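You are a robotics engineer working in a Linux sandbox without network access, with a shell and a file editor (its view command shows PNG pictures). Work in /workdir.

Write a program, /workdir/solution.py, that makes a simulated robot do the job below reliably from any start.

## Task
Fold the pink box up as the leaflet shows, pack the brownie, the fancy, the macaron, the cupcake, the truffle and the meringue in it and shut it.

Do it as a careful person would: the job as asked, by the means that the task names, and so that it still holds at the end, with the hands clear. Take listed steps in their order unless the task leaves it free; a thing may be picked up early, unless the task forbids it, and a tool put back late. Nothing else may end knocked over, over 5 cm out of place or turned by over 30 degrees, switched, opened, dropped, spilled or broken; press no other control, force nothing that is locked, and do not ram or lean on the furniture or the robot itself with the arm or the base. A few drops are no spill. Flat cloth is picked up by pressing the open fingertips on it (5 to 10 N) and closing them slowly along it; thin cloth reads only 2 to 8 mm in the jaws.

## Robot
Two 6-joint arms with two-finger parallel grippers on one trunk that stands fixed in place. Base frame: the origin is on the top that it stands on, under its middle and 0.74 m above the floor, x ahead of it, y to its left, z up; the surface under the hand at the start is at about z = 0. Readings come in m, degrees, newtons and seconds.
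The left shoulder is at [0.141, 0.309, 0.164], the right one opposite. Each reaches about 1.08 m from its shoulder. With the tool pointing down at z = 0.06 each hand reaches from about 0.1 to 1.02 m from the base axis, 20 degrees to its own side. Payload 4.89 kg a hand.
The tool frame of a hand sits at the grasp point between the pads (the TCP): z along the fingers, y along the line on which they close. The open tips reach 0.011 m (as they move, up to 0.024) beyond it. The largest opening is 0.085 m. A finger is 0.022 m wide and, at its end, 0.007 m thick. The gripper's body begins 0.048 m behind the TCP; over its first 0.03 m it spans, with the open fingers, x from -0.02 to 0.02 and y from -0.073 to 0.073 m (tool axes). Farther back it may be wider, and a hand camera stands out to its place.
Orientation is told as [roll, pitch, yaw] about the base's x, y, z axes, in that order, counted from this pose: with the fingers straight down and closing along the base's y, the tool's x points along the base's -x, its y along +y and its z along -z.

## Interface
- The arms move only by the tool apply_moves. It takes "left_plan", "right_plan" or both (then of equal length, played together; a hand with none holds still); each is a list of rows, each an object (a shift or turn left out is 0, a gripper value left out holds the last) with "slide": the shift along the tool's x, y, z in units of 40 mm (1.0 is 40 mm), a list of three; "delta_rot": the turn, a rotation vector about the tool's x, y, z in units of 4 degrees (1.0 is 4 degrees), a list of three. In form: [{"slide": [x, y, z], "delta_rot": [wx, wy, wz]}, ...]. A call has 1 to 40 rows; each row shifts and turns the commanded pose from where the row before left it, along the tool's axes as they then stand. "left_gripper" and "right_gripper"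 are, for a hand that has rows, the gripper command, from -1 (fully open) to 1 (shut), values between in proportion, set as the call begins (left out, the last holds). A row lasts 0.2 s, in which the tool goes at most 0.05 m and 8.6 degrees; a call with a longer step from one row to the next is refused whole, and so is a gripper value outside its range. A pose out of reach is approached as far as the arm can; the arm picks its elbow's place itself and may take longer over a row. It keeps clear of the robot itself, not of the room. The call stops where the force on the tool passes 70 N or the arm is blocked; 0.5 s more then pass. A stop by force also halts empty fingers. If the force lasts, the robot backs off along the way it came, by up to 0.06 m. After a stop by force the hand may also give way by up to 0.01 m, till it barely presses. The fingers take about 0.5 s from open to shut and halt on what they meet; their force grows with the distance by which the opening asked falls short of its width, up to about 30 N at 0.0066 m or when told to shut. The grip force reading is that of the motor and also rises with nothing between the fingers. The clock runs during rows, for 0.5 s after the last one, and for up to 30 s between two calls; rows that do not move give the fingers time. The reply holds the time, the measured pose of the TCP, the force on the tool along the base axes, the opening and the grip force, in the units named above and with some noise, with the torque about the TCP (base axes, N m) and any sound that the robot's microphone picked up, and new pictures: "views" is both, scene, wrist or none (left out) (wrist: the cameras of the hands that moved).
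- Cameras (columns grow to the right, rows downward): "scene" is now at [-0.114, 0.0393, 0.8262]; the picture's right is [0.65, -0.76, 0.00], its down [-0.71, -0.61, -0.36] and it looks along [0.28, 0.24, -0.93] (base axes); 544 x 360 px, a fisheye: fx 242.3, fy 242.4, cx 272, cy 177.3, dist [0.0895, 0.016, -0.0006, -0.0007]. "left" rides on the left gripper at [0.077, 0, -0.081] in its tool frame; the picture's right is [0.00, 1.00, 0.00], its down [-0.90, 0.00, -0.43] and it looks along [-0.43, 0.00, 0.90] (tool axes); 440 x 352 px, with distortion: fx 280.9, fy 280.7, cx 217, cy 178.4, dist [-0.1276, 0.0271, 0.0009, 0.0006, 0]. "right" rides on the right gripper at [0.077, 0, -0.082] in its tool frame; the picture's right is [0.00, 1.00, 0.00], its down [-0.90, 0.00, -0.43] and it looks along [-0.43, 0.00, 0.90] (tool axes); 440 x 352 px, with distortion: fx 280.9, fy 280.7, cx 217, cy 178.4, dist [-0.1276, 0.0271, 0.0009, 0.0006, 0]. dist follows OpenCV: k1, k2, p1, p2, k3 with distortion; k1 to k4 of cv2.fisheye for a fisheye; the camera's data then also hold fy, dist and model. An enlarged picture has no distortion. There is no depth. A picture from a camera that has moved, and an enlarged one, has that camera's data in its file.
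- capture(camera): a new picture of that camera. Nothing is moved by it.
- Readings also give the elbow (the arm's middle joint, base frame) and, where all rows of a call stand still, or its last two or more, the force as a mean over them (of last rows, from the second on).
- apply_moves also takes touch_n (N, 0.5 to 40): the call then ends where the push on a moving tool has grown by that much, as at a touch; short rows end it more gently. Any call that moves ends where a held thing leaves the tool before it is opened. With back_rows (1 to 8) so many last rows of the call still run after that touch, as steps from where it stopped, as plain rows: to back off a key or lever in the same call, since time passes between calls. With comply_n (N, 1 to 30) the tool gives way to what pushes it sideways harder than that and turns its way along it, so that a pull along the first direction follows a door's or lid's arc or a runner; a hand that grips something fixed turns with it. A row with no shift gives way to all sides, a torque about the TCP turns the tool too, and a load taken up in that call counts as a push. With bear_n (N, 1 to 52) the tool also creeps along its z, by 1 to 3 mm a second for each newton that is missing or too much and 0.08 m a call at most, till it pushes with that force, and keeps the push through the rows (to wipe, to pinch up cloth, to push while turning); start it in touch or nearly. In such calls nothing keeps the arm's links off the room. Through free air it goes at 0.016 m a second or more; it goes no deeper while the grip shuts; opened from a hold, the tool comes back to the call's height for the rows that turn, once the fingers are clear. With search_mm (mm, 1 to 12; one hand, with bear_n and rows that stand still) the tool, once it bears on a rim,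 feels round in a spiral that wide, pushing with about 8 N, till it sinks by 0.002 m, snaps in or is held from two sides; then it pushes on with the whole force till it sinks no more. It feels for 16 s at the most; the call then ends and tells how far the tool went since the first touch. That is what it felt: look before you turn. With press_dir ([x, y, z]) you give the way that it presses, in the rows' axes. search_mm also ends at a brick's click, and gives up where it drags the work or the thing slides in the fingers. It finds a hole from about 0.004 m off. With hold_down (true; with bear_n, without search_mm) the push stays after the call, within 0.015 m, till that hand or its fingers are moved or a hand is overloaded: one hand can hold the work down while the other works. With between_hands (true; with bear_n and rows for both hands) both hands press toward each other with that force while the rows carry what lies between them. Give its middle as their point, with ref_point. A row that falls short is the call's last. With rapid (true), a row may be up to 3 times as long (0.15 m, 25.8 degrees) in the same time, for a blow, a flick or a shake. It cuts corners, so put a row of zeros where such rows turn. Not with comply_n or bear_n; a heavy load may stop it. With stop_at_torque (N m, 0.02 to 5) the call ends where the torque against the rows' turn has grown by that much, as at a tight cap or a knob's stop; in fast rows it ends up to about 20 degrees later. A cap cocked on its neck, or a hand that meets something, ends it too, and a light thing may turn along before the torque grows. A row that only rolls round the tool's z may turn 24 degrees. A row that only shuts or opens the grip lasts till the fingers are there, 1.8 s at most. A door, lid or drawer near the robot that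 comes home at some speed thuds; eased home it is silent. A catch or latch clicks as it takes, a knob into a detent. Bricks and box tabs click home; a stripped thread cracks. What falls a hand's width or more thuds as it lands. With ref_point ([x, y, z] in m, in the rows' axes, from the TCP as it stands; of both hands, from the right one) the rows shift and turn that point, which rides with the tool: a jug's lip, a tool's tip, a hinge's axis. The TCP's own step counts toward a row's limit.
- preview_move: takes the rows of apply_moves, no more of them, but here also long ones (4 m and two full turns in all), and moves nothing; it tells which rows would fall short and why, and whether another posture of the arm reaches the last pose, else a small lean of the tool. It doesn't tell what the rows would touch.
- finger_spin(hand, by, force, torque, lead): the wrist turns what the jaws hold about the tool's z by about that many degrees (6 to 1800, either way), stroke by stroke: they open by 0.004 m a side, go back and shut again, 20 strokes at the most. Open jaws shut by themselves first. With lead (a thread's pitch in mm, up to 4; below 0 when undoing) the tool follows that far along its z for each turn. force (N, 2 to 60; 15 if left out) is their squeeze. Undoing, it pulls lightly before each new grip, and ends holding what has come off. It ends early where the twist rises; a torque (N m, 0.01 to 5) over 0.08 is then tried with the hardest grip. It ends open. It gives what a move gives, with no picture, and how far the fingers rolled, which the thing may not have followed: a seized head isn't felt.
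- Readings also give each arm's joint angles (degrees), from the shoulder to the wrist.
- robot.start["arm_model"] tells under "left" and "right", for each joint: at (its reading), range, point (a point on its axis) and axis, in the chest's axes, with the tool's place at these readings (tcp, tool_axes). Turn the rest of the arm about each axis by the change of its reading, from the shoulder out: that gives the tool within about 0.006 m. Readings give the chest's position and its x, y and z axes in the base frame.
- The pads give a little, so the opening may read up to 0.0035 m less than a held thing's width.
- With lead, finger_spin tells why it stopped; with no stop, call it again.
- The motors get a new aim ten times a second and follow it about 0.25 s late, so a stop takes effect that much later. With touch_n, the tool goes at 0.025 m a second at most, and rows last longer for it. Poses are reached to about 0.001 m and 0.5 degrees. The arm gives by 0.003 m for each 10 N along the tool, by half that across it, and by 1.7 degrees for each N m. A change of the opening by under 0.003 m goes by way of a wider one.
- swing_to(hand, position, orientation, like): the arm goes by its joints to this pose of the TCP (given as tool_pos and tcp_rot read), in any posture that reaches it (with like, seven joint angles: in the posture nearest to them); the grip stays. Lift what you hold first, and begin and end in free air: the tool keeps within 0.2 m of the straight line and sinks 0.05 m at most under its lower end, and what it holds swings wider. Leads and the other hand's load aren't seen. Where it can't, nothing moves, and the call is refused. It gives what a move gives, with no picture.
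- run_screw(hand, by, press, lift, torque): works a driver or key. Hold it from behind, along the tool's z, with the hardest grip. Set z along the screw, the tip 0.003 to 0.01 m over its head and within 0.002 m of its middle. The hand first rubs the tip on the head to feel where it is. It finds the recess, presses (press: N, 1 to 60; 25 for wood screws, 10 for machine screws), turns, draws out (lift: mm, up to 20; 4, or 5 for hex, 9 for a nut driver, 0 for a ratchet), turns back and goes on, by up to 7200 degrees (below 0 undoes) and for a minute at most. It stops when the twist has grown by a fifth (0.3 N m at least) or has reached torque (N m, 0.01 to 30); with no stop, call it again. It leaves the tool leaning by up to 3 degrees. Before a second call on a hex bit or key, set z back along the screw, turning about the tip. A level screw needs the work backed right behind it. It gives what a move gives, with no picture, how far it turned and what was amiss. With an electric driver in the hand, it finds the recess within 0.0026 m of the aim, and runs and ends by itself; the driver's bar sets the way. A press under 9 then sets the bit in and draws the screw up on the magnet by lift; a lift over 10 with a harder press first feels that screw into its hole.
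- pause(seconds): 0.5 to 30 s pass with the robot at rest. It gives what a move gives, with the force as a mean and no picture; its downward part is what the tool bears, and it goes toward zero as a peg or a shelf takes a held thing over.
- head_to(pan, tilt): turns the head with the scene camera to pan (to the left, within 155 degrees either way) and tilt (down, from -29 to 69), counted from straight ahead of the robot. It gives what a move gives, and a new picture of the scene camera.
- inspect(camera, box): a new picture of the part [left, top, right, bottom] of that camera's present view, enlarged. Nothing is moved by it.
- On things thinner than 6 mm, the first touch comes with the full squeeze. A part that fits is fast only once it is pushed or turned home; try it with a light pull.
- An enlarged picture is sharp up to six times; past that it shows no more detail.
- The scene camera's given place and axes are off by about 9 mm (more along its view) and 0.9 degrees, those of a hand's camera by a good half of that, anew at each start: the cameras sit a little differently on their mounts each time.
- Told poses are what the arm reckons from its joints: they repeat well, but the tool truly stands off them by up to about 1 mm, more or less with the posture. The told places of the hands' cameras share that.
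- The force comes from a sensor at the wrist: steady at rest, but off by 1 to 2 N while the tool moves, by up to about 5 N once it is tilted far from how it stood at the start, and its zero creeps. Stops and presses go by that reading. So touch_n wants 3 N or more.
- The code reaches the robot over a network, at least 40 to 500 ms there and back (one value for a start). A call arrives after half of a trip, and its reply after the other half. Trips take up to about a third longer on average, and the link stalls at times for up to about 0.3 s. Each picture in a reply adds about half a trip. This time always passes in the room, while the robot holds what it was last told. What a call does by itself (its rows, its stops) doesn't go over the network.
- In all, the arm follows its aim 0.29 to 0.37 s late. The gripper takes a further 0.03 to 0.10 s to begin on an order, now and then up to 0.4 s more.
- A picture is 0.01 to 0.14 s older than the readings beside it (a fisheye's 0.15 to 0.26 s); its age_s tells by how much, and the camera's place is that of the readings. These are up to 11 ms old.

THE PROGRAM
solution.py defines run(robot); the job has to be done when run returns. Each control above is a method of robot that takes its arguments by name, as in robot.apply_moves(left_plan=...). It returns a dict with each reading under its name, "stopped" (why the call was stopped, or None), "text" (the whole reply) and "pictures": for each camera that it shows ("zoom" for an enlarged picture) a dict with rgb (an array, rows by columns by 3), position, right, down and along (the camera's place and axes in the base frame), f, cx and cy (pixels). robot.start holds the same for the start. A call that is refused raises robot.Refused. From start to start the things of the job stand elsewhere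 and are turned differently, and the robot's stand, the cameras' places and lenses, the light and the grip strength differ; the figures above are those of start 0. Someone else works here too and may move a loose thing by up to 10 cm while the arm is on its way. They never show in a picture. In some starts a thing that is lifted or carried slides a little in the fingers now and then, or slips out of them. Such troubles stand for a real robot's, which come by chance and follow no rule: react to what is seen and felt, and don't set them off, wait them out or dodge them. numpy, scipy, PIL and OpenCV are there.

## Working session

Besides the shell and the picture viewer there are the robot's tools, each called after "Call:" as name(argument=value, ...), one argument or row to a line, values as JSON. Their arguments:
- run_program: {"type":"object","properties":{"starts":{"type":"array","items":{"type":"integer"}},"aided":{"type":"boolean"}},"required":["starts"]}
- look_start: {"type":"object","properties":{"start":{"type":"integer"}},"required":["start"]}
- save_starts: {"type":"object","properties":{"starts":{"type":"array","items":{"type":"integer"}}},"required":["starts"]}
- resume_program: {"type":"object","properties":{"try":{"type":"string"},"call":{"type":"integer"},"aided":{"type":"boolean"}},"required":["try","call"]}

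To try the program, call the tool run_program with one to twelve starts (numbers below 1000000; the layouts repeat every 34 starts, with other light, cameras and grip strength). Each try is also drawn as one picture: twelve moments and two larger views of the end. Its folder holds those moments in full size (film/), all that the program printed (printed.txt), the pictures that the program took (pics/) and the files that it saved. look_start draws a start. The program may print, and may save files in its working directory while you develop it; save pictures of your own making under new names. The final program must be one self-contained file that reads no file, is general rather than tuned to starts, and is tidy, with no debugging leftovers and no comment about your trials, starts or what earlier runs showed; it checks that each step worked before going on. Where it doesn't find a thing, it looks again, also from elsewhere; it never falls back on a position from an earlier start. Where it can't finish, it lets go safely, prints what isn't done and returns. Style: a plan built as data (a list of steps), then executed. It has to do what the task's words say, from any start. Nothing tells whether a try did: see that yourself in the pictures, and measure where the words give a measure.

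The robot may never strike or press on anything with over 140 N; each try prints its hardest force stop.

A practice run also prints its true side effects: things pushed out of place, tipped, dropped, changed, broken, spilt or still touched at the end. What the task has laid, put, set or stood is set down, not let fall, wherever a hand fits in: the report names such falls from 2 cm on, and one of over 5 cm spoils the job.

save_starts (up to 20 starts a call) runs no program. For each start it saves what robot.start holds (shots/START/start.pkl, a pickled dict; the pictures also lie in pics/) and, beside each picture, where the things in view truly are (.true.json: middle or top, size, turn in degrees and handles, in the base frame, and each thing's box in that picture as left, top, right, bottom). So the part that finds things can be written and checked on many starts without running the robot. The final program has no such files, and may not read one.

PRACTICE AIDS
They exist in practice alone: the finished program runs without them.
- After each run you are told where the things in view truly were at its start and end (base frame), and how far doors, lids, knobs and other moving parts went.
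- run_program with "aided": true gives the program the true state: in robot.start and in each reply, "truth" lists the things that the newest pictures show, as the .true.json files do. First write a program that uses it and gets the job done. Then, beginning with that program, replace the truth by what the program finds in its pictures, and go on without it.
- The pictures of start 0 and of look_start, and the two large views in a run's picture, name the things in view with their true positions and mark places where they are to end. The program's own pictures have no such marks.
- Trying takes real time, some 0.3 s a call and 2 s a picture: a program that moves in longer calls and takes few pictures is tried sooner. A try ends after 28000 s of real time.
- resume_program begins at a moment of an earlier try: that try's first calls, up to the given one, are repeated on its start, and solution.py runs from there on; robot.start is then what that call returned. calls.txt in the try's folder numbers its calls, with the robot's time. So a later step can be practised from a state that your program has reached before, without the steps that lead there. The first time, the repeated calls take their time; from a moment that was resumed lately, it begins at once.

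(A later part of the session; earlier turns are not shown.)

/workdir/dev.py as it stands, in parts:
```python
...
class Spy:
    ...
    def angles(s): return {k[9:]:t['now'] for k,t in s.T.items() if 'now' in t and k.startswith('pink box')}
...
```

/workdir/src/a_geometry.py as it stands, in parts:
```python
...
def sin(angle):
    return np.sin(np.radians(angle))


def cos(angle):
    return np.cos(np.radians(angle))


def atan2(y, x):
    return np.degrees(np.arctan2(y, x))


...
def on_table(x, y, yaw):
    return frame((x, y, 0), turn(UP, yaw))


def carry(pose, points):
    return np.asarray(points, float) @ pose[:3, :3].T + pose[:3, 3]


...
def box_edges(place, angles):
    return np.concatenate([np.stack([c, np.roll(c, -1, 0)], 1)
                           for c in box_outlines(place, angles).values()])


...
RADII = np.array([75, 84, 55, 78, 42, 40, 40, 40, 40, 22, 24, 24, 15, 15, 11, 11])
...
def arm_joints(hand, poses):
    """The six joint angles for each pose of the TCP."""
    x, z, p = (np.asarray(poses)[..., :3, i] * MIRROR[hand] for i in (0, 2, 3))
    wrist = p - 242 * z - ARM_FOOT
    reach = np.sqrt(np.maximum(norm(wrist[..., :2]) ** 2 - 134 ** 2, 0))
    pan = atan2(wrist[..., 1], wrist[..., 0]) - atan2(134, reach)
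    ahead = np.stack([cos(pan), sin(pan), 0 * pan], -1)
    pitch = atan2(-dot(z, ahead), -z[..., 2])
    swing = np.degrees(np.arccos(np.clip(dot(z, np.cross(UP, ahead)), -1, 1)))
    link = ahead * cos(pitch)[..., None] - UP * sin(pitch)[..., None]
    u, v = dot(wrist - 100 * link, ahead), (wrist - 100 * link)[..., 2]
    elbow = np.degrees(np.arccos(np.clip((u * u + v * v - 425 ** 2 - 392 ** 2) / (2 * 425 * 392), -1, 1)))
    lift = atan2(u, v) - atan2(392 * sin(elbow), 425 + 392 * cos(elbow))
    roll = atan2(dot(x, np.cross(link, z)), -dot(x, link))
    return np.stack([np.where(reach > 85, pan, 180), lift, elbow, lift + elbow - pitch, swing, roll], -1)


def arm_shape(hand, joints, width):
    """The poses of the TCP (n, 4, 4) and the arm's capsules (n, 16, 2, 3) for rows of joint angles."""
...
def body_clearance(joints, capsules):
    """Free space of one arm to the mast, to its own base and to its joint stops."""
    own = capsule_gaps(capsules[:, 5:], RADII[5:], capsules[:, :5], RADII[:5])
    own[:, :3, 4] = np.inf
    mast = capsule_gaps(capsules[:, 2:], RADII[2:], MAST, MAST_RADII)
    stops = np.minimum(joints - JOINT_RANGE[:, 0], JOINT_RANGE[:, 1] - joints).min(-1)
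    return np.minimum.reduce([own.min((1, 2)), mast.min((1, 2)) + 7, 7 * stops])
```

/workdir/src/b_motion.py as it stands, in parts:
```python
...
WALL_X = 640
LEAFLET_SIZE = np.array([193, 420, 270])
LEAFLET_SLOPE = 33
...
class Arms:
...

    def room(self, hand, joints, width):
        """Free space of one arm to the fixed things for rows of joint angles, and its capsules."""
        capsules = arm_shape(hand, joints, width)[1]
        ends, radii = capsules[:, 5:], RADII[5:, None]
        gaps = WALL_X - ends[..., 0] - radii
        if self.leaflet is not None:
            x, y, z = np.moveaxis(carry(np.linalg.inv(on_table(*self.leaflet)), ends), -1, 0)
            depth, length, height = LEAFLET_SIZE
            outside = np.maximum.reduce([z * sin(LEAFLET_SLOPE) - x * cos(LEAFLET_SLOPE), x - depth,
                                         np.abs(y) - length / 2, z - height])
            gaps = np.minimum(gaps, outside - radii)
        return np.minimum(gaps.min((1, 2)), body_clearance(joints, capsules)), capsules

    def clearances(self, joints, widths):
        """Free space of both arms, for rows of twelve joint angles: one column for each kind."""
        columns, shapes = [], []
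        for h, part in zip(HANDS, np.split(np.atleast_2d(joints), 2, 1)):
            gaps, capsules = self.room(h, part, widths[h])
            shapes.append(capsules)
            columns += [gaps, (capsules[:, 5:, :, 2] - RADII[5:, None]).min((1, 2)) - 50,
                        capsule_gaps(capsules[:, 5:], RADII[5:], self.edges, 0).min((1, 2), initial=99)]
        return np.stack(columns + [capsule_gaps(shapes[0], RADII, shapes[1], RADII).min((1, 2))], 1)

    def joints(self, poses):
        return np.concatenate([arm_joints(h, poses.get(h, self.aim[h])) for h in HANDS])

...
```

```bash
cd /workdir && cat src/e_job.py src/f_plan.py
```

```text
# ---------------------------------------------------------------- the skills

HOLD_TURNS = [(yaw, lean, toward) for lean in (0, 15, 30, 45) for toward in (range(0, 360, 30) if lean else [0])
              for yaw in (range(0, 360, 45) if lean < 40 else (toward, toward + 180))]
CREEP_TIME = 4.5  # a crease that is kept bent this long springs back less
SOFT_GRIP = 2.2  # N
GRASP_HEIGHT = 7
Grip = namedtuple("Grip", "hand yaw lean width")


def rest(pose, rows):
    return [(pose, SLOW)] * rows


def fits_the_box(grip):
    return grip.hand == "left" and abs(grip.lean) <= 20


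def spread_out(strokes, count=6):
    """A few poses of the strokes that lie far apart."""
    poses = np.array([pose for stroke in strokes for pose, _ in stroke])
    wrists = poses[:, :3] @ (60, 0, -150, 1)
    picks = [0]
    while len(picks) < count:
        picks.append(norm(wrists[:, None] - wrists[picks]).min(1).argmax())
    return poses[picks]


class Job:
    """The skills that the plan's steps name. Each raises Trouble unless it sees that it has worked."""

    def __init__(self, robot):
        self.robot = robot
        self.arms = Arms(robot)
        self.eyes = Eyes(robot, self.arms)
        self.attempt = 0
        self.held = None

    # -- moving about the box

    def box(self):
        return on_table(*self.eyes.place)

    def placed(self, stroke):
        return [(self.box() @ pose, pace) for pose, pace in stroke]

    def stroke(self, hand, stroke, width=None):
        return self.arms.move({hand: self.placed(stroke)}, None if width is None else {hand: width})

    def hover(self, goals, widths):
        """Takes hands to poses over the box and parks any other; the box must still be there."""
        expected = self.eyes.place
        self.arms.travel({**PARKED, **{h: self.box() @ pose for h, pose in goals.items()}}, widths)
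        self.eyes.see_box()
        if norm((self.eyes.place - expected) * (1, 1, 3)) > 20:
            raise Trouble("the box has been moved")

    def check_angle(self, name, least):
        self.eyes.see_box(name)
        if self.eyes.angles[name] < least:
            raise Trouble(f"the {name} stands at {self.eyes.angles[name]:.0f} degrees")

    def bring(self, station):
        """Moves the box to where the arms have room for the next fold."""
        flat = self.eyes.angles.get("left side", 0) < 70
        for _ in range(5):
            if norm((self.eyes.place - station) * (1, 1, 3)) < (14 if flat else 8):
                return
            (self.slide if flat else self.tow)(np.array(station, float))
        raise Trouble("the box does not follow the hand")

    def best_drag(self, grips, station):
        """The hand, pose and opening, out of these, with most room on the way to the station."""
        line = np.array([on_table(*p) for p in np.linspace(self.eyes.place, station, 8)])

        def merit(choice):
            hand, pose, width = choice
            poses = np.concatenate([line @ pose, raised(line[[-1, 0]] @ pose, 65)])
            joints = arm_joints(hand, poses)
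            wraps = np.abs(np.diff(joints[:8], axis=0)).max() > 90
            far = np.abs(joints[0] - arm_joints(hand, self.arms.aim[hand])).max()
            return min(self.arms.room_alone(hand, poses, width).min(), 40) - width / 8 - far / 50 - 99 * wraps

        return max(((hand, *grip) for hand in HANDS for grip in grips), key=merit)

    def drag_line(self, pose, station):
        return [(on_table(*p) @ pose, 15) for p in np.linspace(self.eyes.place, station, 5)]

    def slide(self, station):
        """Drags the flat blank by pressing two fingertips on it."""
        spots = [((128, y), yaw, 26) for y in (106, -107) for yaw in range(0, 360, 45)]
        spots += [((127, 0), yaw, 80) for yaw in (0, 180)]
        if self.eyes.angles.get("left side", 0) > 5:
            spots = [((0, 105), yaw, 80) for yaw in (90, 270)]
        grips = [(tip_pose((*spot, CARD - 3.8), hand_axes(yaw), width), width) for spot, yaw, width in spots]
        hand, pose, width = self.best_drag(grips, station)
        self.hover({hand: raised(pose, 70)}, {hand: width})
        self.stroke(hand, [(raised(pose, 12), 30), (pose, 6)])
        line = self.drag_line(pose, station)
        self.arms.move({hand: line + [line[-1], (raised(line[-1][0], 70), 25)]})
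        self.eyes.place = station
        self.eyes.see_box(reach=45)

    def tow(self, station):
        """Drags the box by a wall that stands."""
        if "inner wall" in self.eyes.fixed:
            grips = [(wall_grasp(0, 30, yaw), 40) for yaw in (0, 180)]
        else:
            grips = [(tip_pose((101, 0, 30), hand_axes(yaw)), 46) for yaw in (90, 270)]
        hand, pose, width = self.best_drag(grips, station)
        self.hover({hand: raised(pose, 55)}, {hand: width})
        self.tow_by(hand, pose, station)
        self.stroke(hand, rest(pose, 2) + [(raised(pose, 55), 28)], width)

    def tow_by(self, hand, pose, station):
        self.stroke(hand, [(raised(pose, 35), 25), (pose, 20)])
        self.arms.move({hand: rest(self.arms.aim[hand], 3) + self.drag_line(pose, station)}, {hand: 0})
        if self.arms.opening(hand) < 0.7:
            raise Trouble("the wall is not between the fingers")
        self.eyes.place = np.array(station, float)

    def hold_choices(self, worker, strokes, spots, shapes):
        """Poses in which the other hand can press on the spots, with the room and the cost of each."""
        arms, helper = self.arms, OTHER[worker]
        turns = [hand_axes(*t) for t in HOLD_TURNS]
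        holds = np.array([tip_pose((*spot, CARD + tip_extent(axes, UP)), axes) for spot in spots for axes in turns])
        edges = np.concatenate([box_edges(self.eyes.place, {**self.eyes.angles, **s}) for s in shapes])
        edges = edges[edges[..., 2].max(1) > 10]
        joints = arm_joints(helper, self.box() @ holds)
        room, body = arms.room(helper, joints, 0)
        room = np.minimum(room, 2.5 * capsule_gaps(body[:, 8:], RADII[8:], edges, 0).min((1, 2)))
        holds, joints, body, room = (a[room > 0] for a in (holds, joints, body, room))
        if not len(holds):
            raise Trouble("no room to hold the box")

        def gap_to_worker(body, poses):
            working = arm_shape(worker, arm_joints(worker, self.box() @ poses), 0)[1]
            return capsule_gaps(body[:, None, :14], RADII[:14], working[:, :14], RADII[:14]).min((1, 2, 3))

        room = np.minimum(room, gap_to_worker(body, spread_out(strokes)))
        for height in (30, 65):
            gaps, body = arms.room(helper, arm_joints(helper, raised(self.box() @ holds, height)), 0)
            ends = np.array([strokes[0][0][0], strokes[-1][-1][0]])
            room = np.minimum.reduce([room, gaps, gap_to_worker(body, ends)])
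        far = np.abs(joints - arm_joints(helper, arms.aim[helper])).max(1)
        return holds, room, 9 * (1 + holds[:, 2, 2]) + far / 50

    def hold_for(self, worker, strokes, spots, shapes):
        """Takes the worker to the start of its strokes and presses the box down with the other hand."""
        helper = OTHER[worker]
        holds, room, cost = self.hold_choices(worker, strokes, spots, shapes)
        for enough in (30, 40, 50, 60):
            best = (np.minimum(room, enough + 10 * self.attempt) - cost).argmax()
            hold = holds[best]
            cost = cost + 99 * (norm(holds[:, :3, 2] - hold[:3, 2]) < 0.01)
            self.hover({worker: strokes[0][0][0], helper: raised(hold, 65)}, {worker: 0, helper: 0})
            down = [(raised(hold, 8), 30), (raised(hold, -9), 9)]
            work = strokes[0][:1] * 2 + sum(strokes, [])
            if self.arms.allowed({helper: self.placed(down), worker: self.placed(work)}):
                self.stroke(helper, down)
                if self.arms.force(helper)[2] < 8:
                    raise Trouble("the hand does not bear on the box")
                return
        raise Trouble("no room for both hands")

    def lift_off(self, hand, height=74):
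        self.arms.move({hand: [(raised(self.arms.aim[hand], height), 38)]})

    # -- folding

    def survey(self):
        self.arms.travel(ASIDE, {"left": 0, "right": 0})
        self.eyes.survey(self.attempt)

    def calibrate(self, station):
        """Looks at the flat blank from all round, to learn how the cameras really sit."""
        self.bring(station)
        views = []
        for hand in HANDS:
            for yaw, height in ((0, 170), (90, 75), (180, 170), (270, 75))[::1 if hand == "right" else -1]:
                poses = self.box() @ np.array([tip_pose((x, y, height), hand_axes(yaw))
                                               for x, y in ((90, 110), (70, 80), (110, 80), (60, 40))])
                room = self.arms.room_alone(hand, poses, 0)
                if room.max() > 20:
                    self.arms.travel({**PARKED, hand: poses[np.minimum(room, 35).argmax()]}, {hand: 0})
                    views.append(self.eyes.view(hand))
        self.arms.travel(PARKED)
        self.eyes.calibrate(views)

    def fold_panel(self, name, station, hand, style, along, bend, spots, least):
        self.bring(station)
        strokes = style(name, along, min(bend + 3 * self.attempt, 172))
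        self.hold_for(hand, strokes, spots, [{name: 45}, {name: 90}])
        self.eyes.unsure.add(name)
        self.stroke(hand, strokes[0])
        self.stroke(hand, strokes[1])
        self.robot.pause(seconds=CREEP_TIME - 0.5)
        self.stroke(hand, strokes[2])
        self.lift_off(OTHER[hand])
        self.check_angle(name, least)

    def fold_ear(self, name, station, hand, yaw, bend):
        """Pinches an ear from above and twists it in."""
        self.bring(station)
        start, bend = max(self.eyes.angles[name], -15), bend + 3 * self.attempt
        self.hover({hand: raised(ear_grasp(name, yaw, start), 40)}, {hand: 64 if start < 30 else 36})
        self.stroke(hand, [(ear_grasp(name, yaw, start), 20)])
        self.eyes.unsure.add(name)
        twist = [(ear_grasp(name, yaw, a), 20) for a in np.arange(bend, start, -8.3)[::-1]]
        self.stroke(hand, rest(ear_grasp(name, yaw, start), 3) + twist, 0)
        self.robot.pause(seconds=CREEP_TIME)
        self.stroke(hand, twist[:-10:-1])
        eased = twist[-9:][0][0]
        self.stroke(hand, rest(eased, 1) + [(raised(eased, 50), 25)], 22)
        self.eyes.angles[name] = 90
        self.eyes.see_box(reach=30)
        self.check_angle(name, 85)

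    def fold_front(self, station, spots):
        """Raises the front wall, rolls the inner wall over the ears and presses its tabs home."""
        self.bring(station)
        lift, roll = front_strokes(), roll_strokes(46 if self.eyes.angles.get("wall top", 0) > 30 else 76)
        self.hold_for("left", lift + roll[:1], spots, [{"front wall": 90, "wall top": 22, "inner wall": 32}])
        self.eyes.unsure.add("front wall")
        self.stroke("left", lift[0])
        self.stroke("left", lift[1] + lift[2])
        self.eyes.angles.setdefault("inner wall", 13)
        self.check_angle("front wall", 30)
        self.stroke("left", roll[0], ROLL_WIDTH)
        self.lift_off("right", 25)
        self.arms.edges = box_edges(self.eyes.place, {**self.eyes.angles, "front wall": 90, "inner wall": 50})
        self.arms.travel({"right": PARKED["right"]})
        self.eyes.angles.update({"wall top": 50, "inner wall": 40})
        self.stroke("left", roll[1])
        told = ""
        for lean, along in ((6, 0), (9, 50), (12, -50)):
            low = wall_grasp(along, 11)
            told += self.stroke("left", [(low, 5)] * 8 + [(wall_grasp(along, 11, lean=lean), 5)] * 7 + rest(low, 3), 0)
            if self.arms.opening("left") > 10:
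                continue
            told += self.stroke("left", rest(low, 2) + [(wall_grasp(along, 66), 28)], 16)
            told += self.stroke("left", rest(wall_grasp(along, 60), 2) + [(wall_grasp(along, 49), 6)] * 3
                                + [(wall_grasp(along, 80), 30)], 0)
            if told.count("click") >= 2:
                self.eyes.fix({name: 90 for name in ("front wall", "wall top", "inner wall", "left side", "right side",
                                                     "left front ear", "right front ear")})
                return self.eyes.see_box()
            self.stroke("left", rest(wall_grasp(along, 80), 2) + [(low, 20)], ROLL_WIDTH)
        raise Trouble("the tabs did not click home")

    def shut_lid(self, station):
        up, over, down = lid_strokes()
        grasp = wall_grasp(0, 30, 180)
        self.hover({"left": raised(grasp, 55)}, {"left": 40, "right": 0})
        self.tow_by("left", grasp, station)
        self.arms.edges = box_edges(self.eyes.place, self.eyes.angles)
        self.arms.travel({"right": self.box() @ up[0][0]})
        self.stroke("right", up)
        self.stroke("left", rest(grasp, 2) + [(raised(grasp, 35), 20), (frame((-170, 20, 70)) @ grasp, FAST)], 24)
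        self.stroke("right", over)
        for point in down:
            self.stroke("right", [point])
        self.lift_off("right")
        self.robot.pause(seconds=3)

    # -- the sweets

    def grasp_pose(self, grip, spot, yaw, floor=0):
        axes = hand_axes(yaw, grip.lean, yaw)
        middle = np.array([spot[0], spot[1], floor + GRASP_HEIGHT + 8])
        return tip_pose(middle + axes[:, 2] * (8 - tip_extent(axes, UP) / 2), axes, grip.width)

    def room_to_reach(self, hand, poses, width):
        both = self.arms.room_alone(hand, np.concatenate([poses, raised(poses, 70)]), width, ASIDE)
        return both.reshape(2, -1).min(0)

    def best_grip(self, name):
        if name not in self.eyes.sweets:
            self.search(name)
        sweet, (*spot, yaw) = SWEETS[name], self.eyes.sweets[name]
        others = np.array([[(*p[:2], 0), (*p[:2], 12)] for n, p in self.eyes.sweets.items() if n != name]).reshape(-1, 2, 3)
        grips, merits = [], []
        for hand in HANDS:
            choices = [Grip(hand, yaw + a, lean, sweet.length if a % 180 else sweet.width)
                       for a in range(0, 360, 90 if sweet.cornered else 15) for lean in (0, 12, -12, 20, -20, 28, -28)]
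            poses = np.array([self.grasp_pose(g, spot, g.yaw) for g in choices])
            fingers = arm_shape(hand, arm_joints(hand, poses), 60)[1][:, 12:]
            beside = capsule_gaps(fingers, RADII[12:], others, 30).min((1, 2), initial=99)
            room = np.minimum(self.room_to_reach(hand, poses, 60), 25 + 2 * beside)
            cost = [abs(g.lean) / 4 + (g.width - sweet.width) / 3 + 5 * (not fits_the_box(g)) for g in choices]
            far = np.abs(arm_joints(hand, poses) - arm_joints(hand, self.arms.aim[hand])).max(1)
            grips += choices
            merits += list(np.minimum(room, 32 + 8 * self.attempt) - cost - far / 90)
        return grips[np.argmax(merits)]

    def pick(self, name):
        """Takes a sweet off the table, with a grip too light to dent it."""
        arms = self.arms
        grip = self.best_grip(name)
        hand, expected = grip.hand, self.eyes.sweets[name]
        arms.travel({**ASIDE, hand: raised(self.grasp_pose(grip, expected, grip.yaw), 70)}, {hand: grip.width + 20})
        found = self.eyes.see_sweet(name, hand)
        if norm(found[:2] - expected[:2]) > 20:
            raise Trouble(f"the {name} has been moved")
        pose = self.grasp_pose(grip, found, grip.yaw + (found[2] - expected[2] + 45) % 90 - 45)
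        arms.move({hand: [(raised(pose, 40), 30), (pose, 14)]})
        for width in np.arange(grip.width + 1.2, grip.width - 9, -0.6):
            arms.move({hand: rest(pose, 1)}, {hand: width})
            if arms.reply[hand + "_grasp_force"] > SOFT_GRIP:
                break
        else:
            raise Trouble(f"the {name} is not between the fingers")
        self.held = grip, pose
        del self.eyes.sweets[name]
        arms.move({hand: [(raised(pose, 10), 10), (raised(pose, 55), 25)]})
        return grip

    def put(self, pose):
        """Sets the held sweet down and lets go of it."""
        arms, hand = self.arms, self.held[0].hand
        arms.move({hand: [(raised(pose, 50), 25), (raised(pose, 12), 20), (pose, 6)]})
        still_held = arms.reply[hand + "_grasp_force"] > SOFT_GRIP / 3
        self.held = None
        arms.move({hand: rest(pose, 3) + [(raised(pose, 30), 15), (raised(pose, 75), 25)]}, {hand: arms.width[hand] + 5})
        if not still_held:
            raise Trouble("the sweet has slipped out")

    def set_aside(self, name, zone):
        """Moves a sweet out of the zone, to the nearest free spot."""
        here = self.eyes.sweets[name][:2]
        spots = np.array([(x, y) for x in range(120, 400, 20) for y in range(40, 240, 20)])
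        others = np.array([p[:2] for n, p in self.eyes.sweets.items() if n != name]).reshape(-1, 2)
        free = np.minimum(norm(spots[:, None] - others).min(1, initial=999) - 60, norm(spots[:, None] - zone).min(1) - 50)
        grip = self.pick(name)
        poses = np.array([self.grasp_pose(grip, spot, grip.yaw, 0.5) for spot in spots])
        upright = np.array([tip_pose((*spot, GRASP_HEIGHT), hand_axes(-45)) for spot in spots])
        room = np.minimum.reduce([free, self.room_to_reach(grip.hand, poses, 60), self.room_to_reach("left", upright, 60)])
        pose = poses[(np.minimum(room, 40) - norm(spots - here) / 50).argmax()]
        self.arms.travel({grip.hand: raised(pose, 55)})
        self.put(pose)
        self.eyes.sweets[name] = np.array([*carry(pose, (0, 0, 12))[:2], 0])
        self.eyes.see_sweet(name, grip.hand)

    def ground(self, stops):
        """Points of the table that the box passes over on its way through these places."""
        edges = np.concatenate([box_edges(place, self.eyes.angles)
                                for a, b in zip(stops, stops[1:]) for place in np.linspace(a, b, 4)])
        return np.linspace(edges[:, 0, :2], edges[:, 1, :2], 6).reshape(-1, 2)

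    def make_room(self, stations):
        """Clears the ground that the box and the fingers round it will cover."""
        zone = self.ground([self.eyes.place, *stations])
        for name in SWEETS:
            if name in self.eyes.sweets and norm(zone - self.eyes.sweets[name][:2]).min() < 58:
                self.set_aside(name, zone)

    def search(self, name):
        """Looks for a sweet from above the table, then from closer by with a hand's camera."""
        self.arms.travel(ASIDE)
        self.eyes.find_sweets("scene")
        for spot in ((330, 300), (330, 80), (150, 120), (170, -40)):
            if name not in self.eyes.sweets:
                self.arms.travel({"left": frame((*spot, 330), hand_axes(-60))})
                self.eyes.find_sweets("left")
        if name not in self.eyes.sweets:
            raise Trouble(f"the {name} is nowhere to be seen")

    def pack(self, name, station, column, row):
        self.bring(station)
        if not fits_the_box(self.best_grip(name)):
            self.set_aside(name, self.ground([self.eyes.place] * 2))
        grip = self.pick(name)
        spot = (column * (70 - grip.width / 2), row)
        poses = np.array([self.grasp_pose(grip, spot, yaw + 90 * column, CARD + 0.5) for yaw in (0, 180)])
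        outward = dot(poses[:, :2, 2], np.sign(spot)) < -0.3
        far = np.abs(arm_joints(grip.hand, self.box() @ poses) - arm_joints(grip.hand, self.arms.aim[grip.hand])).max(1)
        room = self.room_to_reach(grip.hand, self.box() @ poses, grip.width)
        pose = poses[(np.minimum(room, 32) - 15 * outward - far / 90).argmax()]
        self.arms.travel({grip.hand: self.box() @ raised(pose, 75)})
        self.eyes.see_box()
        self.put(self.box() @ pose)
        self.eyes.see_packed(name, grip.hand, spot)

    # -- when something has gone wrong

    def let_go(self):
        """Sets down what is held, opens the fingers and lifts the hands clear."""
        arms = self.arms
        if self.held and arms.reply[self.held[0].hand + "_grasp_force"] > SOFT_GRIP / 3:
            grip, pose = self.held
            self.lift_off(grip.hand, max(100 - arms.aim[grip.hand][2, 3], 1))
            arms.travel({grip.hand: raised(pose, 55)})
            self.put(pose)
        self.held = None
        for hand in sorted(HANDS, key=lambda h: -arms.aim[h][2, 3]):
            if arms.aim[hand][2, 3] < 95:
                gap = arms.opening(hand)
                arms.move({hand: rest(arms.aim[hand], 1)}, {hand: gap + 12 if 0.7 < gap < 25 else gap + 4})
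                self.lift_off(hand, 105 - arms.aim[hand][2, 3])

    def recover(self):
        self.let_go()
        self.arms.travel(ASIDE)
        self.eyes.find_box()
        self.eyes.find_sweets("scene")

    def withdraw(self):
        self.arms.travel(PARKED)


# ---------------------------------------------------------------- the plan

Step = namedtuple("Step", "goal skill settings")
ATTEMPTS = 4


def spots(xs, ys):
    return [(x, y) for x in xs for y in ys]


def build_plan():
    """Stations are places (x, y, yaw) of the box, between the robot's feet, where a fold has room."""
    first, second, third, fourth, fifth = (80, -195, 0), (97, -184, 7), (68, -197, 17), (106, -204, -30), (106, -197, -26)
    packing = (135, -190, -90)

    def panel(name, station, hand, style, along, bend, least, xs, ys):
        return Step(f"fold the {name}", Job.fold_panel, dict(
            name=name, station=station, hand=hand, style=style, along=along, bend=bend, least=least, spots=spots(xs, ys)))

    def ear(name, station, hand, yaw, bend):
        return Step(f"fold the {name}", Job.fold_ear, dict(name=name, station=station, hand=hand, yaw=yaw, bend=bend))

    def sweet(name, column, row):
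        return Step(f"pack the {name}", Job.pack, dict(name=name, station=packing, column=column, row=row))

    return [
        Step("find the things", Job.survey, {}),
        Step("make room for folding", Job.make_room, dict(stations=[first, second, third, fourth, fifth])),
        Step("lay the blank ready", Job.calibrate, dict(station=first)),
        panel("left side", first, "left", fold_strokes, 0, 168, 84, (-70, -50), (0,)),
        panel("right side", second, "right", fold_strokes, 20, 168, 84, (60, 40), (10,)),
        ear("left front ear", second, "left", 270, 160),
        ear("right front ear", third, "right", 90, 160),
        ear("left back ear", third, "left", 270, 164),
        ear("right back ear", fourth, "left", 270, 164),
        Step("raise and lock the front wall", Job.fold_front, dict(station=fifth, spots=spots((-20, 0, 20), (-50, -20)))),
        panel("left lid wing", (108, -197, -116), "right", hook_strokes, -26, 160, 85, (-20, 0, 20), (-160,)),
        panel("right lid wing", (106, -150, -62), "right", hook_strokes, -26, 161, 85, (20, 60), (-160, -190)),
        panel("lid flap", (146, -198, -98), "right", hook_strokes, 0, 171, 92, (0, 20, 40), (-165, -185)),
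        sweet("brownie", -1, -38),
        sweet("fancy", 1, -38),
        sweet("macaron", -1, 32),
        sweet("cupcake", 1, 32),
        sweet("truffle", 0, -45),
        sweet("meringue", 0, 22),
        Step("shut the lid", Job.shut_lid, dict(station=(106, -195, -90))),
        Step("take the hands away", Job.withdraw, {}),
    ]


def carry_out(job, step):
    """Tries a step, with a fresh look after each failure. Tells whether it has worked."""
    for job.attempt in range(ATTEMPTS):
        try:
            if job.attempt:
                job.recover()
            step.skill(job, **step.settings)
            return True
        except (Trouble, job.robot.Refused) as trouble:
            print(f"Could not {step.goal}: {trouble}.")
    return False


def run(robot):
    job, plan = Job(robot), build_plan()
    while plan and carry_out(job, plan[0]):
        plan.pop(0)
    if not plan:
        return print("The box is folded, packed and shut.")
    try:
        job.let_go()
    except (Trouble, robot.Refused) as trouble:
        print(f"Could not lift the hands clear: {trouble}.")
    print("Not done:", "; ".join(step.goal for step in plan))
```

```bash
cd /workdir && cat dev.py aid.py load.py tmp/dry.py mk.sh pr.sh
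```

```text
# ---- dev helpers (truth printing)
np.set_printoptions(precision=1,suppress=True,linewidth=200)
class Spy:
    def __init__(s,robot,quiet=False):
        s.r=robot; s.start=robot.start; s.Refused=robot.Refused; s.T={}; s.seen=[]; s.quiet=quiet; s.last={}
        if 'left_tool_pos' not in s.start: s.start=robot.pause(seconds=.5)
        s.note(s.start)
    def note(s,r):
        if r.get('truth'): s.seen=[t['name'] for t in r['truth']]
        for t in r.get('truth') or []: s.T[t['name']]=t
        return r
    def place(s):
        x=s.T['pink box']; return np.array([x['centre'][0]*1000,x['centre'][1]*1000,x['yaw']%360-180])
    def angles(s): return {k[9:]:t['now'] for k,t in s.T.items() if 'now' in t and k.startswith('pink box')}
    def moved(s,k):
        v=s.T[k]['now']
        if abs(v-s.last.get(k,0))>0.9: s.last[k]=v; return True
    def state(s):
        if 'pink box' not in s.T: return ''
        ab=lambda k:''.join(w[0] for w in k[9:].split())
        return ('' if 'pink box' in s.seen else '?')+f"B{s.place()} t{s.T['pink box']['tilt']} "+' '.join(f"{ab(k)}={s.T[k]['now']:.0f}" for k in s.seen if 'now' in s.T[k] and s.moved(k))
    def show(s,r,k):
        if s.quiet and not r['stopped']: return
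        ex=[l for l in r['text'].split('\n') if not l.startswith(('left_','right_','chest','head','time_s','right joints','left joints','pictures'))]
        if ex: print('  !!',[e[:150] for e in ex])
        o=''.join(f" {h[0].upper()}{len(k[h+'_plan']) if h+'_plan' in k else ''} o{r[h+'_opening']*1000:.1f} g{r[h+'_grasp_force']:.1f} F{[round(f) for f in r[h+'_wrist_force']]}" for h in ('left','right') if h+'_plan' in k)
        print(' '.join((f"{r['time_s']:.0f}"+o.replace(', ',',')+' '+s.state()).split()))
    def apply_moves(s,**k):
        r=s.note(s.r.apply_moves(**k)); s.show(r,k); return r
    def pause(s,**k):
        r=s.note(s.r.pause(**k)); s.show(r,k); return r
    def __getattr__(s,n):
        f=getattr(s.r,n); return lambda **k:s.note(f(**k))

# ---- dev: truth-based eyes that record pictures
import pickle,time
class TruthEyes:
    def __init__(s,robot,arms):
        s.r=robot; s.arms=arms; s.angles={}; s.sweets={}; s.unsure=set(); s.fixed=set(); s.packed=set(); s.n=0
    def shot(s,cam,box=None):
        r=s.r.inspect(camera='scene',box=box) if box else s.r.capture(camera=cam); p=dict(list(r['pictures'].values())[0])
        p['rgb']=cv2.imencode('.png',p['rgb'])[1]; p['cam']=cam; p['poses']={h:s.arms.pose(h) for h in HANDS}; p['widths']={h:s.arms.opening(h) for h in HANDS}; return p
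    def record(s,tag,pics,**k):
        s.n+=1; pickle.dump(dict(tag=tag,pics=pics,truth=dict(s.r.T),place=s.r.place(),angles=s.r.angles(),guess=getattr(s,'place',None),**k),open(f'look{s.n:03d}.pkl','wb'))
    def zoom(s,lo,hi):
        c=s.cam; P=np.array([(x,y,0) for x in (lo[0],hi[0]) for y in (lo[1],hi[1])])/1000-c['position']; P=P@np.array([c['right'],c['down'],c['along']]).T
        uv=cv2.fisheye.projectPoints(P[None],np.zeros(3),np.zeros(3),np.array([[c['f'],0,c['cx']],[0,c['f'],c['cy']],[0,0,1.]]),np.array(c['dist'],float))[0][0]
        return s.shot('scene',[int(v) for v in np.clip([*uv.min(0),*uv.max(0)],0,[543,359]*2)])
    def sync(s):
        s.place=s.r.place(); s.angles.update(s.r.angles())
        for side in ('left','right'):
            for e in (' front ear',' back ear'):
                if s.angles.get(side+' side',0)>70 and abs(s.angles.get(side+e,0))<1: s.angles[side+e]=-41
        s.arms.edges=box_edges(s.place,s.angles)
    def survey(s,attempt):
        s.cam=s.r.head_to(pan=0,tilt=68)['pictures']['scene']
        s.record('survey',[s.shot('scene'),s.zoom((-250,-560),(350,60)),s.zoom((-100,-130),(620,540)),s.zoom((200,-620),(760,200))]); s.sync(); s.arms.leaflet=leaflet_of(s.r.T['leaflet']); s.find_sweets(None)
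    def true(s,n): t=s.r.T[n]; return np.array([t['centre'][0]*1000,t['centre'][1]*1000,t['yaw']])
    def find_sweets(s,cam):
        if cam: s.record('sweets',[s.zoom((-100,-130),(620,540)) if cam=='scene' else s.shot(cam)])
        s.sweets.update({n:s.true(n) for n in [*SWEETS,'plug'] if n in s.r.T and n not in s.packed})
    def view(s,h): return s.shot(h)
    def calibrate(s,views): s.record('calib',views+[s.zoom((-250,-500),(330,60))]); s.sync()
    def see_box(s,name=None,reach=0):
        s.record('box',[s.zoom((-250,-500),(330,60))]+[s.shot(h) for h in HANDS if s.arms.aim[h][2,3]<250],name=name); s.sync(); print(' see',name or '',s.r.state())
    find_box=see_box
    def fix(s,a): s.angles.update(a); s.fixed|=set(a)
    def see_sweet(s,n,h): s.record('sweet',[s.shot(h)],name=n); s.sweets[n]=s.true(n); return s.sweets[n]
    def see_packed(s,n,h,spot):
        s.record('packed',[s.shot(h)],name=n); s.packed.add(n); print(' packed',n,spot,carry(np.linalg.inv(on_table(*s.r.place())),np.array(s.r.T[n]['centre'])*1000),s.r.T[n]['tilt'])
def leaflet_of(t):
    th=t['yaw']+90; return (t['centre'][0]*1000-96.5*cos(th),t['centre'][1]*1000-96.5*sin(th),th)
Eyes=TruthEyes
_run,_co=run,carry_out
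def carry_out(job,step):
    print('#',step.goal,round(job.arms.reply['time_s'])); job.robot.quiet=not step.goal.startswith(LOUD); return _co(job,step)
def run(robot): _run(Spy(robot,True))
LOUD=('pack','shut','raise')
import sys,glob,time,pickle,itertools; sys.path.insert(0,'/workdir')
for _f in sorted(glob.glob('/workdir/src/*.py'))+['/workdir/dev.py']: exec(compile(open(_f).read(),_f,'exec'))
"""kinematic dry run of the whole plan on the saved layouts"""
import sys,io,contextlib; sys.path.insert(0,'/workdir')
exec(open('/workdir/load.py').read())
exec(open('/workdir/aid.py').read()); T=pickle.load(open('/workdir/tmp/truth.pkl','rb'))
class Fake:
    class Refused(Exception): pass
    def __init__(s,n):
        st=pickle.load(open(f'/workdir/shots/{n}/start.pkl','rb')); s.start=st; s.T=T[n]; s.t=0; s.w={h:85 for h in HANDS}; s.low=np.full(4,999.); s.P=dict(Arms(s).aim)
    def rep(s):
        r={'text':'click click','stopped':None,'time_s':s.t}
        for h,p in s.P.items(): r.update({h+'_tool_pos':p[:3,3]/1000,h+'_tcp_rot':Rotation.from_matrix(p[:3,:3]@FINGERS_DOWN).as_euler('xyz',degrees=True),h+'_opening':max(s.w[h],2)/1000,h+'_wrist_force':[0,0,20],h+'_grasp_force':3})
        return r
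    def apply_moves(s,**k):
        n=len(k.get('left_plan') or k['right_plan']); s.t+=n*.2+.85; J=[]
        for h in HANDS:
            if h+'_gripper' in k: s.w[h]=(1-k[h+'_gripper'])*42.5
        for i in range(n):
            for h in HANDS:
                if h+'_plan' in k:
                    r=k[h+'_plan'][i]; assert norm(np.array(r['slide']))<=1.25 and norm(np.array(r['delta_rot']))<=2.15
                    s.P[h]=s.P[h]@frame(np.multiply(r['slide'],40),turn(r['delta_rot'],4))
            J.append(s.A.joints(s.P))
        c=s.A.clearances(np.array(J),s.w)[:,[0,3,6]].min(0)
        if n>1 and np.abs(np.diff(J,axis=0)).max()>90: c[0]=-900-np.abs(np.diff(J,axis=0)).max(0).argmax()
        lf=carry(np.linalg.inv(on_table(*s.A.leaflet)),box_edges(s.E.place,s.E.angles).reshape(-1,3)) if s.A.leaflet else np.array([[-99,0,0]])
        s.low=np.minimum(s.low,[*c,np.maximum(-lf[:,0]+lf[:,2]*.65,np.abs(lf[:,1])-210).min()]); return s.rep()
    def pause(s,seconds): s.t+=seconds; return s.rep()
    def preview_move(s,**k): return {'text':''}
class Eyes(TruthEyes):
    def survey(s,a):
        x=s.r.T['pink box']; s.place=np.array([x['centre'][0]*1000,x['centre'][1]*1000,x['yaw']%360-180]); s.arms.leaflet=leaflet_of(s.r.T['leaflet']); s.find_sweets(); s.see_box()
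    def find_sweets(s,c=None): TruthEyes.find_sweets(s,None); s.sweets.setdefault('truffle',np.array([148,302,0.]))
    def see_box(s,name=None,reach=0):
        if name:
            s.angles[name]={'front wall':44,'lid flap':97}.get(name,90)
            if name.endswith('side'): s.angles.update({name[:-4]+e:-41 for e in ('front ear','back ear')})
        s.arms.edges=box_edges(s.place,s.angles)
    find_box=see_box
    def view(s,h): s.nv=getattr(s,'nv',0)+1
    def calibrate(s,v): pass
    def see_sweet(s,n,h): return s.sweets[n]
    def see_packed(s,n,*a): s.packed.add(n)
    def lid_is_shut(s): return True
for n in [int(a) for a in sys.argv[1:]]:
    if n not in T: continue
    R=Fake(n); job=Job(R); R.A=job.arms; R.E=job.eyes; o=[]; t0=time.time()
    for st in build_plan():
        R.low[:]=999; f=io.StringIO(); t1=R.t
        with contextlib.redirect_stdout(f): ok=_co(job,st)
        g=''.join(w[0] for w in st.goal.split()[2:]) if st.goal[:4]=='fold' else st.goal.split()[-1]
        if R.low[:3].min()<18 or R.low[3]<8 or f.getvalue(): o.append(f"{g}{R.low.round().astype(int).tolist()}".replace(' ','')+f.getvalue().partition(':')[2][:45].strip())
        if g=='folding' and R.t>t1: o.append('ASIDE')
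        if not ok: o.append('FAILED'); break
    print(n,round(R.t),f'{time.time()-t0:.0f}s v{job.eyes.nv}',*o,flush=True)
#!/bin/bash
cat src/*.py "$@" > solution.py && python3 -m py_compile solution.py && echo built
#!/bin/bash
# compact print of a run's output
sed -E 's/ (rbe|lbe)=[0-9]+//g; s/ t0//; s/\. / /g; s/\.\]/]/' runs/$1*/printed.txt | cut -c1-${2:-170}
```

View /workdir/start0/pics/000_scene.png

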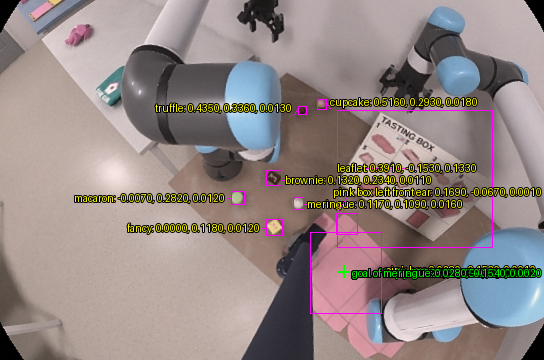

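```bash
cd /workdir && ls runs | tail -50 | tr '\n' ' '; ls tmp | head -100 | tr '\n' ' '; ls pics | head; ls shots/3 shots/3/pics; cat cam.py mont.py
```

```text
002_start1 003_start11 005_start11 006_start11 007_start3 008_start3 009_start3 010_start3 011_start3 012_start3 013_start3 014_start3 015_start3 016_start3 017_start3 018_start3 019_start3 020_start3 021_start3 022_start3 023_start3 024_start3 025_start3 026_start3 027_start3 028_start3 029_start3 030_start3 031_start3 032_start3 033_start3 034_start0 034_start3 035_start3 036_start3 037_start0 037_start3 038_start3 039_start3 040_start3 041_start3 042_start3 043_start3 044_start3 045_start3 a.txt b.txt c1.py c2.py chk.py dry.py edge.py fake.py fitp.py g.py m.png map_fw.pkl map_lbe.pkl map_lf.pkl map_lfe.pkl map_llw.pkl map_ls.pkl map_rbe.pkl map_rfe.pkl map_rlw.pkl map_rs.pkl maps.py o1.py o2.py o3.py o4.py one.py pr.py s1.py s2.py s3.py s4.py sa.py sa0.pkl sa1.pkl sc.py sc0.log sc0.pkl sc1.log sc1.pkl se.py se2.py sp.py sw.py sw2.py sw3.py sw_l.pkl sw_r.pkl t1.py t2.py truth.pkl shots/3:
pics
start.pkl

shots/3/pics:
000_left.json
000_left.png
000_left.true.json
000_right.json
000_right.png
000_right.true.json
000_scene.json
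000_scene.png
000_scene.true.json
import numpy as np, cv2, json
def load(f):
    c=json.load(open(f[:-4]+'.json')); c['rgb']=cv2.imread(f)[:,:,::-1].copy(); return c
def project(c,P):
    P=np.asarray(P,float); d=P-np.array(c['position'])
    x=d@np.array(c['right']); y=d@np.array(c['down']); z=d@np.array(c['along'])
    z=np.maximum(z,1e-3); a=x/z; b=y/z; k=c.get('dist')
    if c.get('model')=='fisheye':
        r=np.hypot(a,b)+1e-12; t=np.arctan(r); s=t*(1+k[0]*t**2+k[1]*t**4+k[2]*t**6+k[3]*t**8)/r; a,b=a*s,b*s
    elif k is not None:
        r2=a*a+b*b; s=1+k[0]*r2+k[1]*r2**2+k[4]*r2**3
        a,b=a*s+2*k[2]*a*b+k[3]*(r2+2*a*a),b*s+k[2]*(r2+2*b*b)+2*k[3]*a*b
    return np.stack([c['f']*a+c['cx'],c.get('fy',c['f'])*b+c['cy']],-1)
def rect(c,o,th,xr,yr,res,z=0.002):
    X,Y=np.meshgrid(np.arange(xr[1],xr[0],-res),np.arange(yr[1],yr[0],-res),indexing='ij')
    t=np.radians(th); P=np.stack([o[0]+X*np.cos(t)-Y*np.sin(t),o[1]+X*np.sin(t)+Y*np.cos(t),X*0+z],-1)
    uv=project(c,P).astype(np.float32)
    return cv2.remap(c['rgb'],uv[...,0],uv[...,1],cv2.INTER_CUBIC)
def grid(im,xr,yr,res,step=0.05):
    im=im.copy()
    for x in np.arange(np.ceil(xr[0]/step),xr[1]/step)*step:
        r=int(round((xr[1]-x)/res)); im[min(r,len(im)-1),::4]=(0,0,255); cv2.putText(im,f'{x*1000:.0f}',(0,r),0,.4,(255,255,0))
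    for y in np.arange(np.ceil(yr[0]/step),yr[1]/step)*step:
        r=int(round((yr[1]-y)/res)); im[::4,min(r,im.shape[1]-1)]=(0,0,255); cv2.putText(im,f'{y*1000:.0f}',(r,10),0,.4,(255,255,0))
    return im
import sys,cv2,numpy as np
# mont.py out cols [scale] files...
out=sys.argv[1]; cols=int(sys.argv[2]); sc=float(sys.argv[3]); fs=sys.argv[4:]
ims=[cv2.imread(f) for f in fs]
ims=[cv2.resize(i,None,fx=sc,fy=sc,interpolation=cv2.INTER_CUBIC if sc>1 else cv2.INTER_AREA) for i in ims]
H=max(i.shape[0] for i in ims);W=max(i.shape[1] for i in ims)
rows=(len(ims)+cols-1)//cols
M=np.zeros((rows*H,cols*W,3),np.uint8)
for k,i in enumerate(ims):
    cv2.putText(i,fs[k].split('/')[-1][:-4],(3,14),cv2.FONT_HERSHEY_SIMPLEX,0.5,(0,255,255),1)
    M[k//cols*H:k//cols*H+i.shape[0],k%cols*W:k%cols*W+i.shape[1]]=i
cv2.imwrite(out,M)
```

```bash
cd /workdir && export OMP_NUM_THREADS=1 && python3 - <<'E'
import re
p='src/a_geometry.py'; s=open(p).read()
s=s.replace('''    return np.minimum.reduce([own.min((1, 2)), mast.min((1, 2)) + 7, 7 * stops])
''','''    _, lift, elbow, bend = joints.T[:4]
    reach = 425 * sin(lift) + 392 * sin(lift + elbow) + 100 * cos(lift + elbow - bend)
    return np.minimum.reduce([own.min((1, 2)), mast.min((1, 2)) + 7, 7 * stops, reach - 85])
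''')
s=s.replace("np.stack([np.where(reach > 85, pan, 180), lift,","np.stack([pan, lift,")
open(p,'w').write(s)
E
(timeout 500 python3 tmp/dry.py 0 1 2 3 4 5 6 7 8 9 10 11 > tmp/a.txt 2>&1 &  timeout 500 python3 tmp/dry.py 12 13 14 15 16 17 18 19 21 22 23 > tmp/b.txt 2>&1; wait); cat tmp/a.txt tmp/b.txt | cut -c1-330
```

```text
0 528 14s v8 rbe[31,91,31,5] wall[45,31,17,5]
1 498 6s v8 wall[45,31,17,39]
2 490 5s v8 wall[45,31,17,96]
3 509 38s v8 wall[45,31,17,106]
4 501 8s v8 ASIDE wall[45,31,17,63]
5 484 6s v8 ready[56,32,165,2] wall[45,31,17,131]
6 505 21s v8 wall[45,31,17,66]
7 490 8s v8 wall[45,31,17,61]
8 494 8s v8 wall[45,31,17,36]
9 500 8s v8 wall[45,31,17,20]
10 486 8s v8 things[16,29,172,99] wall[45,31,17,43]
11 485 8s v8 wall[45,31,17,77]
12 490 8s v8 rs[50,27,33,0] lfe[37,83,88,0] rfe[53,36,146,-8] lbe[45,63,35,-8] rbe[31,90,31,-8] wall[45,31,17,23]
13 497 7s v8 ASIDE wall[45,31,17,93]
14 509 15s v8 wall[45,31,17,101]
15 495 6s v8 wall[45,31,17,93] cupcake[-906,-314,73,161]
16 484 7s v8 things[32,14,160,99] wall[45,31,17,118]
17 508 9s v8 wall[45,31,17,37] brownie[39,46,13,80]
18 494 7s v8 wall[45,31,17,49]
19 519 11s v8 wall[45,31,17,31]
21 547 39s v8 ASIDE wall[45,31,17,48] fancy[28,29,36,114]no free way for the arms.
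22 479 6s v8 ready[-906,-309,119,14] wall[45,31,17,70]
23 493 7s v8 ASIDE wall[45,31,17,72]
```

```bash
cd /workdir && export OMP_NUM_THREADS=1 && python3 - <<'E'
p='src/a_geometry.py'; s=open(p).read()
s=s.replace("pan = atan2(wrist[..., 1], wrist[..., 0]) - atan2(134, reach)","pan = (atan2(wrist[..., 1], wrist[..., 0]) - atan2(134, reach) + 180) % 360 - 180")
open(p,'w').write(s)
p='src/b_motion.py'; s=open(p).read()
old=s[s.index("    def room(self"):s.index("    def clearances")]
new='''    def to_leaflet(self, points):
        """How far these points stand outside the leaflet, or short of the wall behind the table."""
        gaps = WALL_X - points[..., 0]
        if self.leaflet is None:
            return gaps
        x, y, z = np.moveaxis(carry(np.linalg.inv(on_table(*self.leaflet)), points), -1, 0)
        depth, length, height = LEAFLET_SIZE
        return np.minimum(gaps, np.maximum.reduce([z * sin(LEAFLET_SLOPE) - x * cos(LEAFLET_SLOPE), x - depth,
                                                   np.abs(y) - length / 2, z - height]))

    def room(self, hand, joints, width):
        """Free space of one arm to the fixed things for rows of joint angles, and its capsules."""
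        capsules = arm_shape(hand, joints, width)[1]
        gaps = self.to_leaflet(capsules[:, 5:]) - RADII[5:, None]
        return np.minimum(gaps.min((1, 2)), body_clearance(joints, capsules)), capsules

'''
s=s.replace(old,new); open(p,'w').write(s)
p='src/e_job.py'; s=open(p).read()
s=s.replace('''        flat = self.eyes.angles.get("left side", 0) < 70
        for _ in range(5):''','''        flat = self.eyes.angles.get("left side", 0) < 70
        too_near = max(6 - self.arms.to_leaflet(box_edges(station, self.eyes.angles)).min(), 0)
        station = np.subtract(station, (too_near, 0.0, 0.0))
        for _ in range(5):''').replace("(self.slide if flat else self.tow)(np.array(station, float))","(self.slide if flat else self.tow)(station)")
open(p,'w').write(s)
E
(timeout 500 python3 tmp/dry.py 0 5 15  > tmp/a.txt 2>&1 &  timeout 500 python3 tmp/dry.py 12 22 21 > tmp/b.txt 2>&1; wait); cat tmp/a.txt tmp/b.txt | cut -c1-330; ./mk.sh dev.py aid.py
```

```text
0 528 15s v8 rbe[30,91,32,7] wall[45,31,17,7]
5 484 7s v8 ready[56,32,165,2] wall[45,31,17,131]
15 495 7s v8 wall[45,31,17,93]
12 490 10s v8 rs[51,28,33,6] lfe[35,84,87,6] rfe[50,39,140,5] lbe[47,69,28,5] rbe[31,90,31,5] wall[45,31,17,23]
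22 479 6s v8 wall[45,31,17,70]
21 547 42s v8 ASIDE wall[45,31,17,48] fancy[28,29,36,114]no free way for the arms.
built
```

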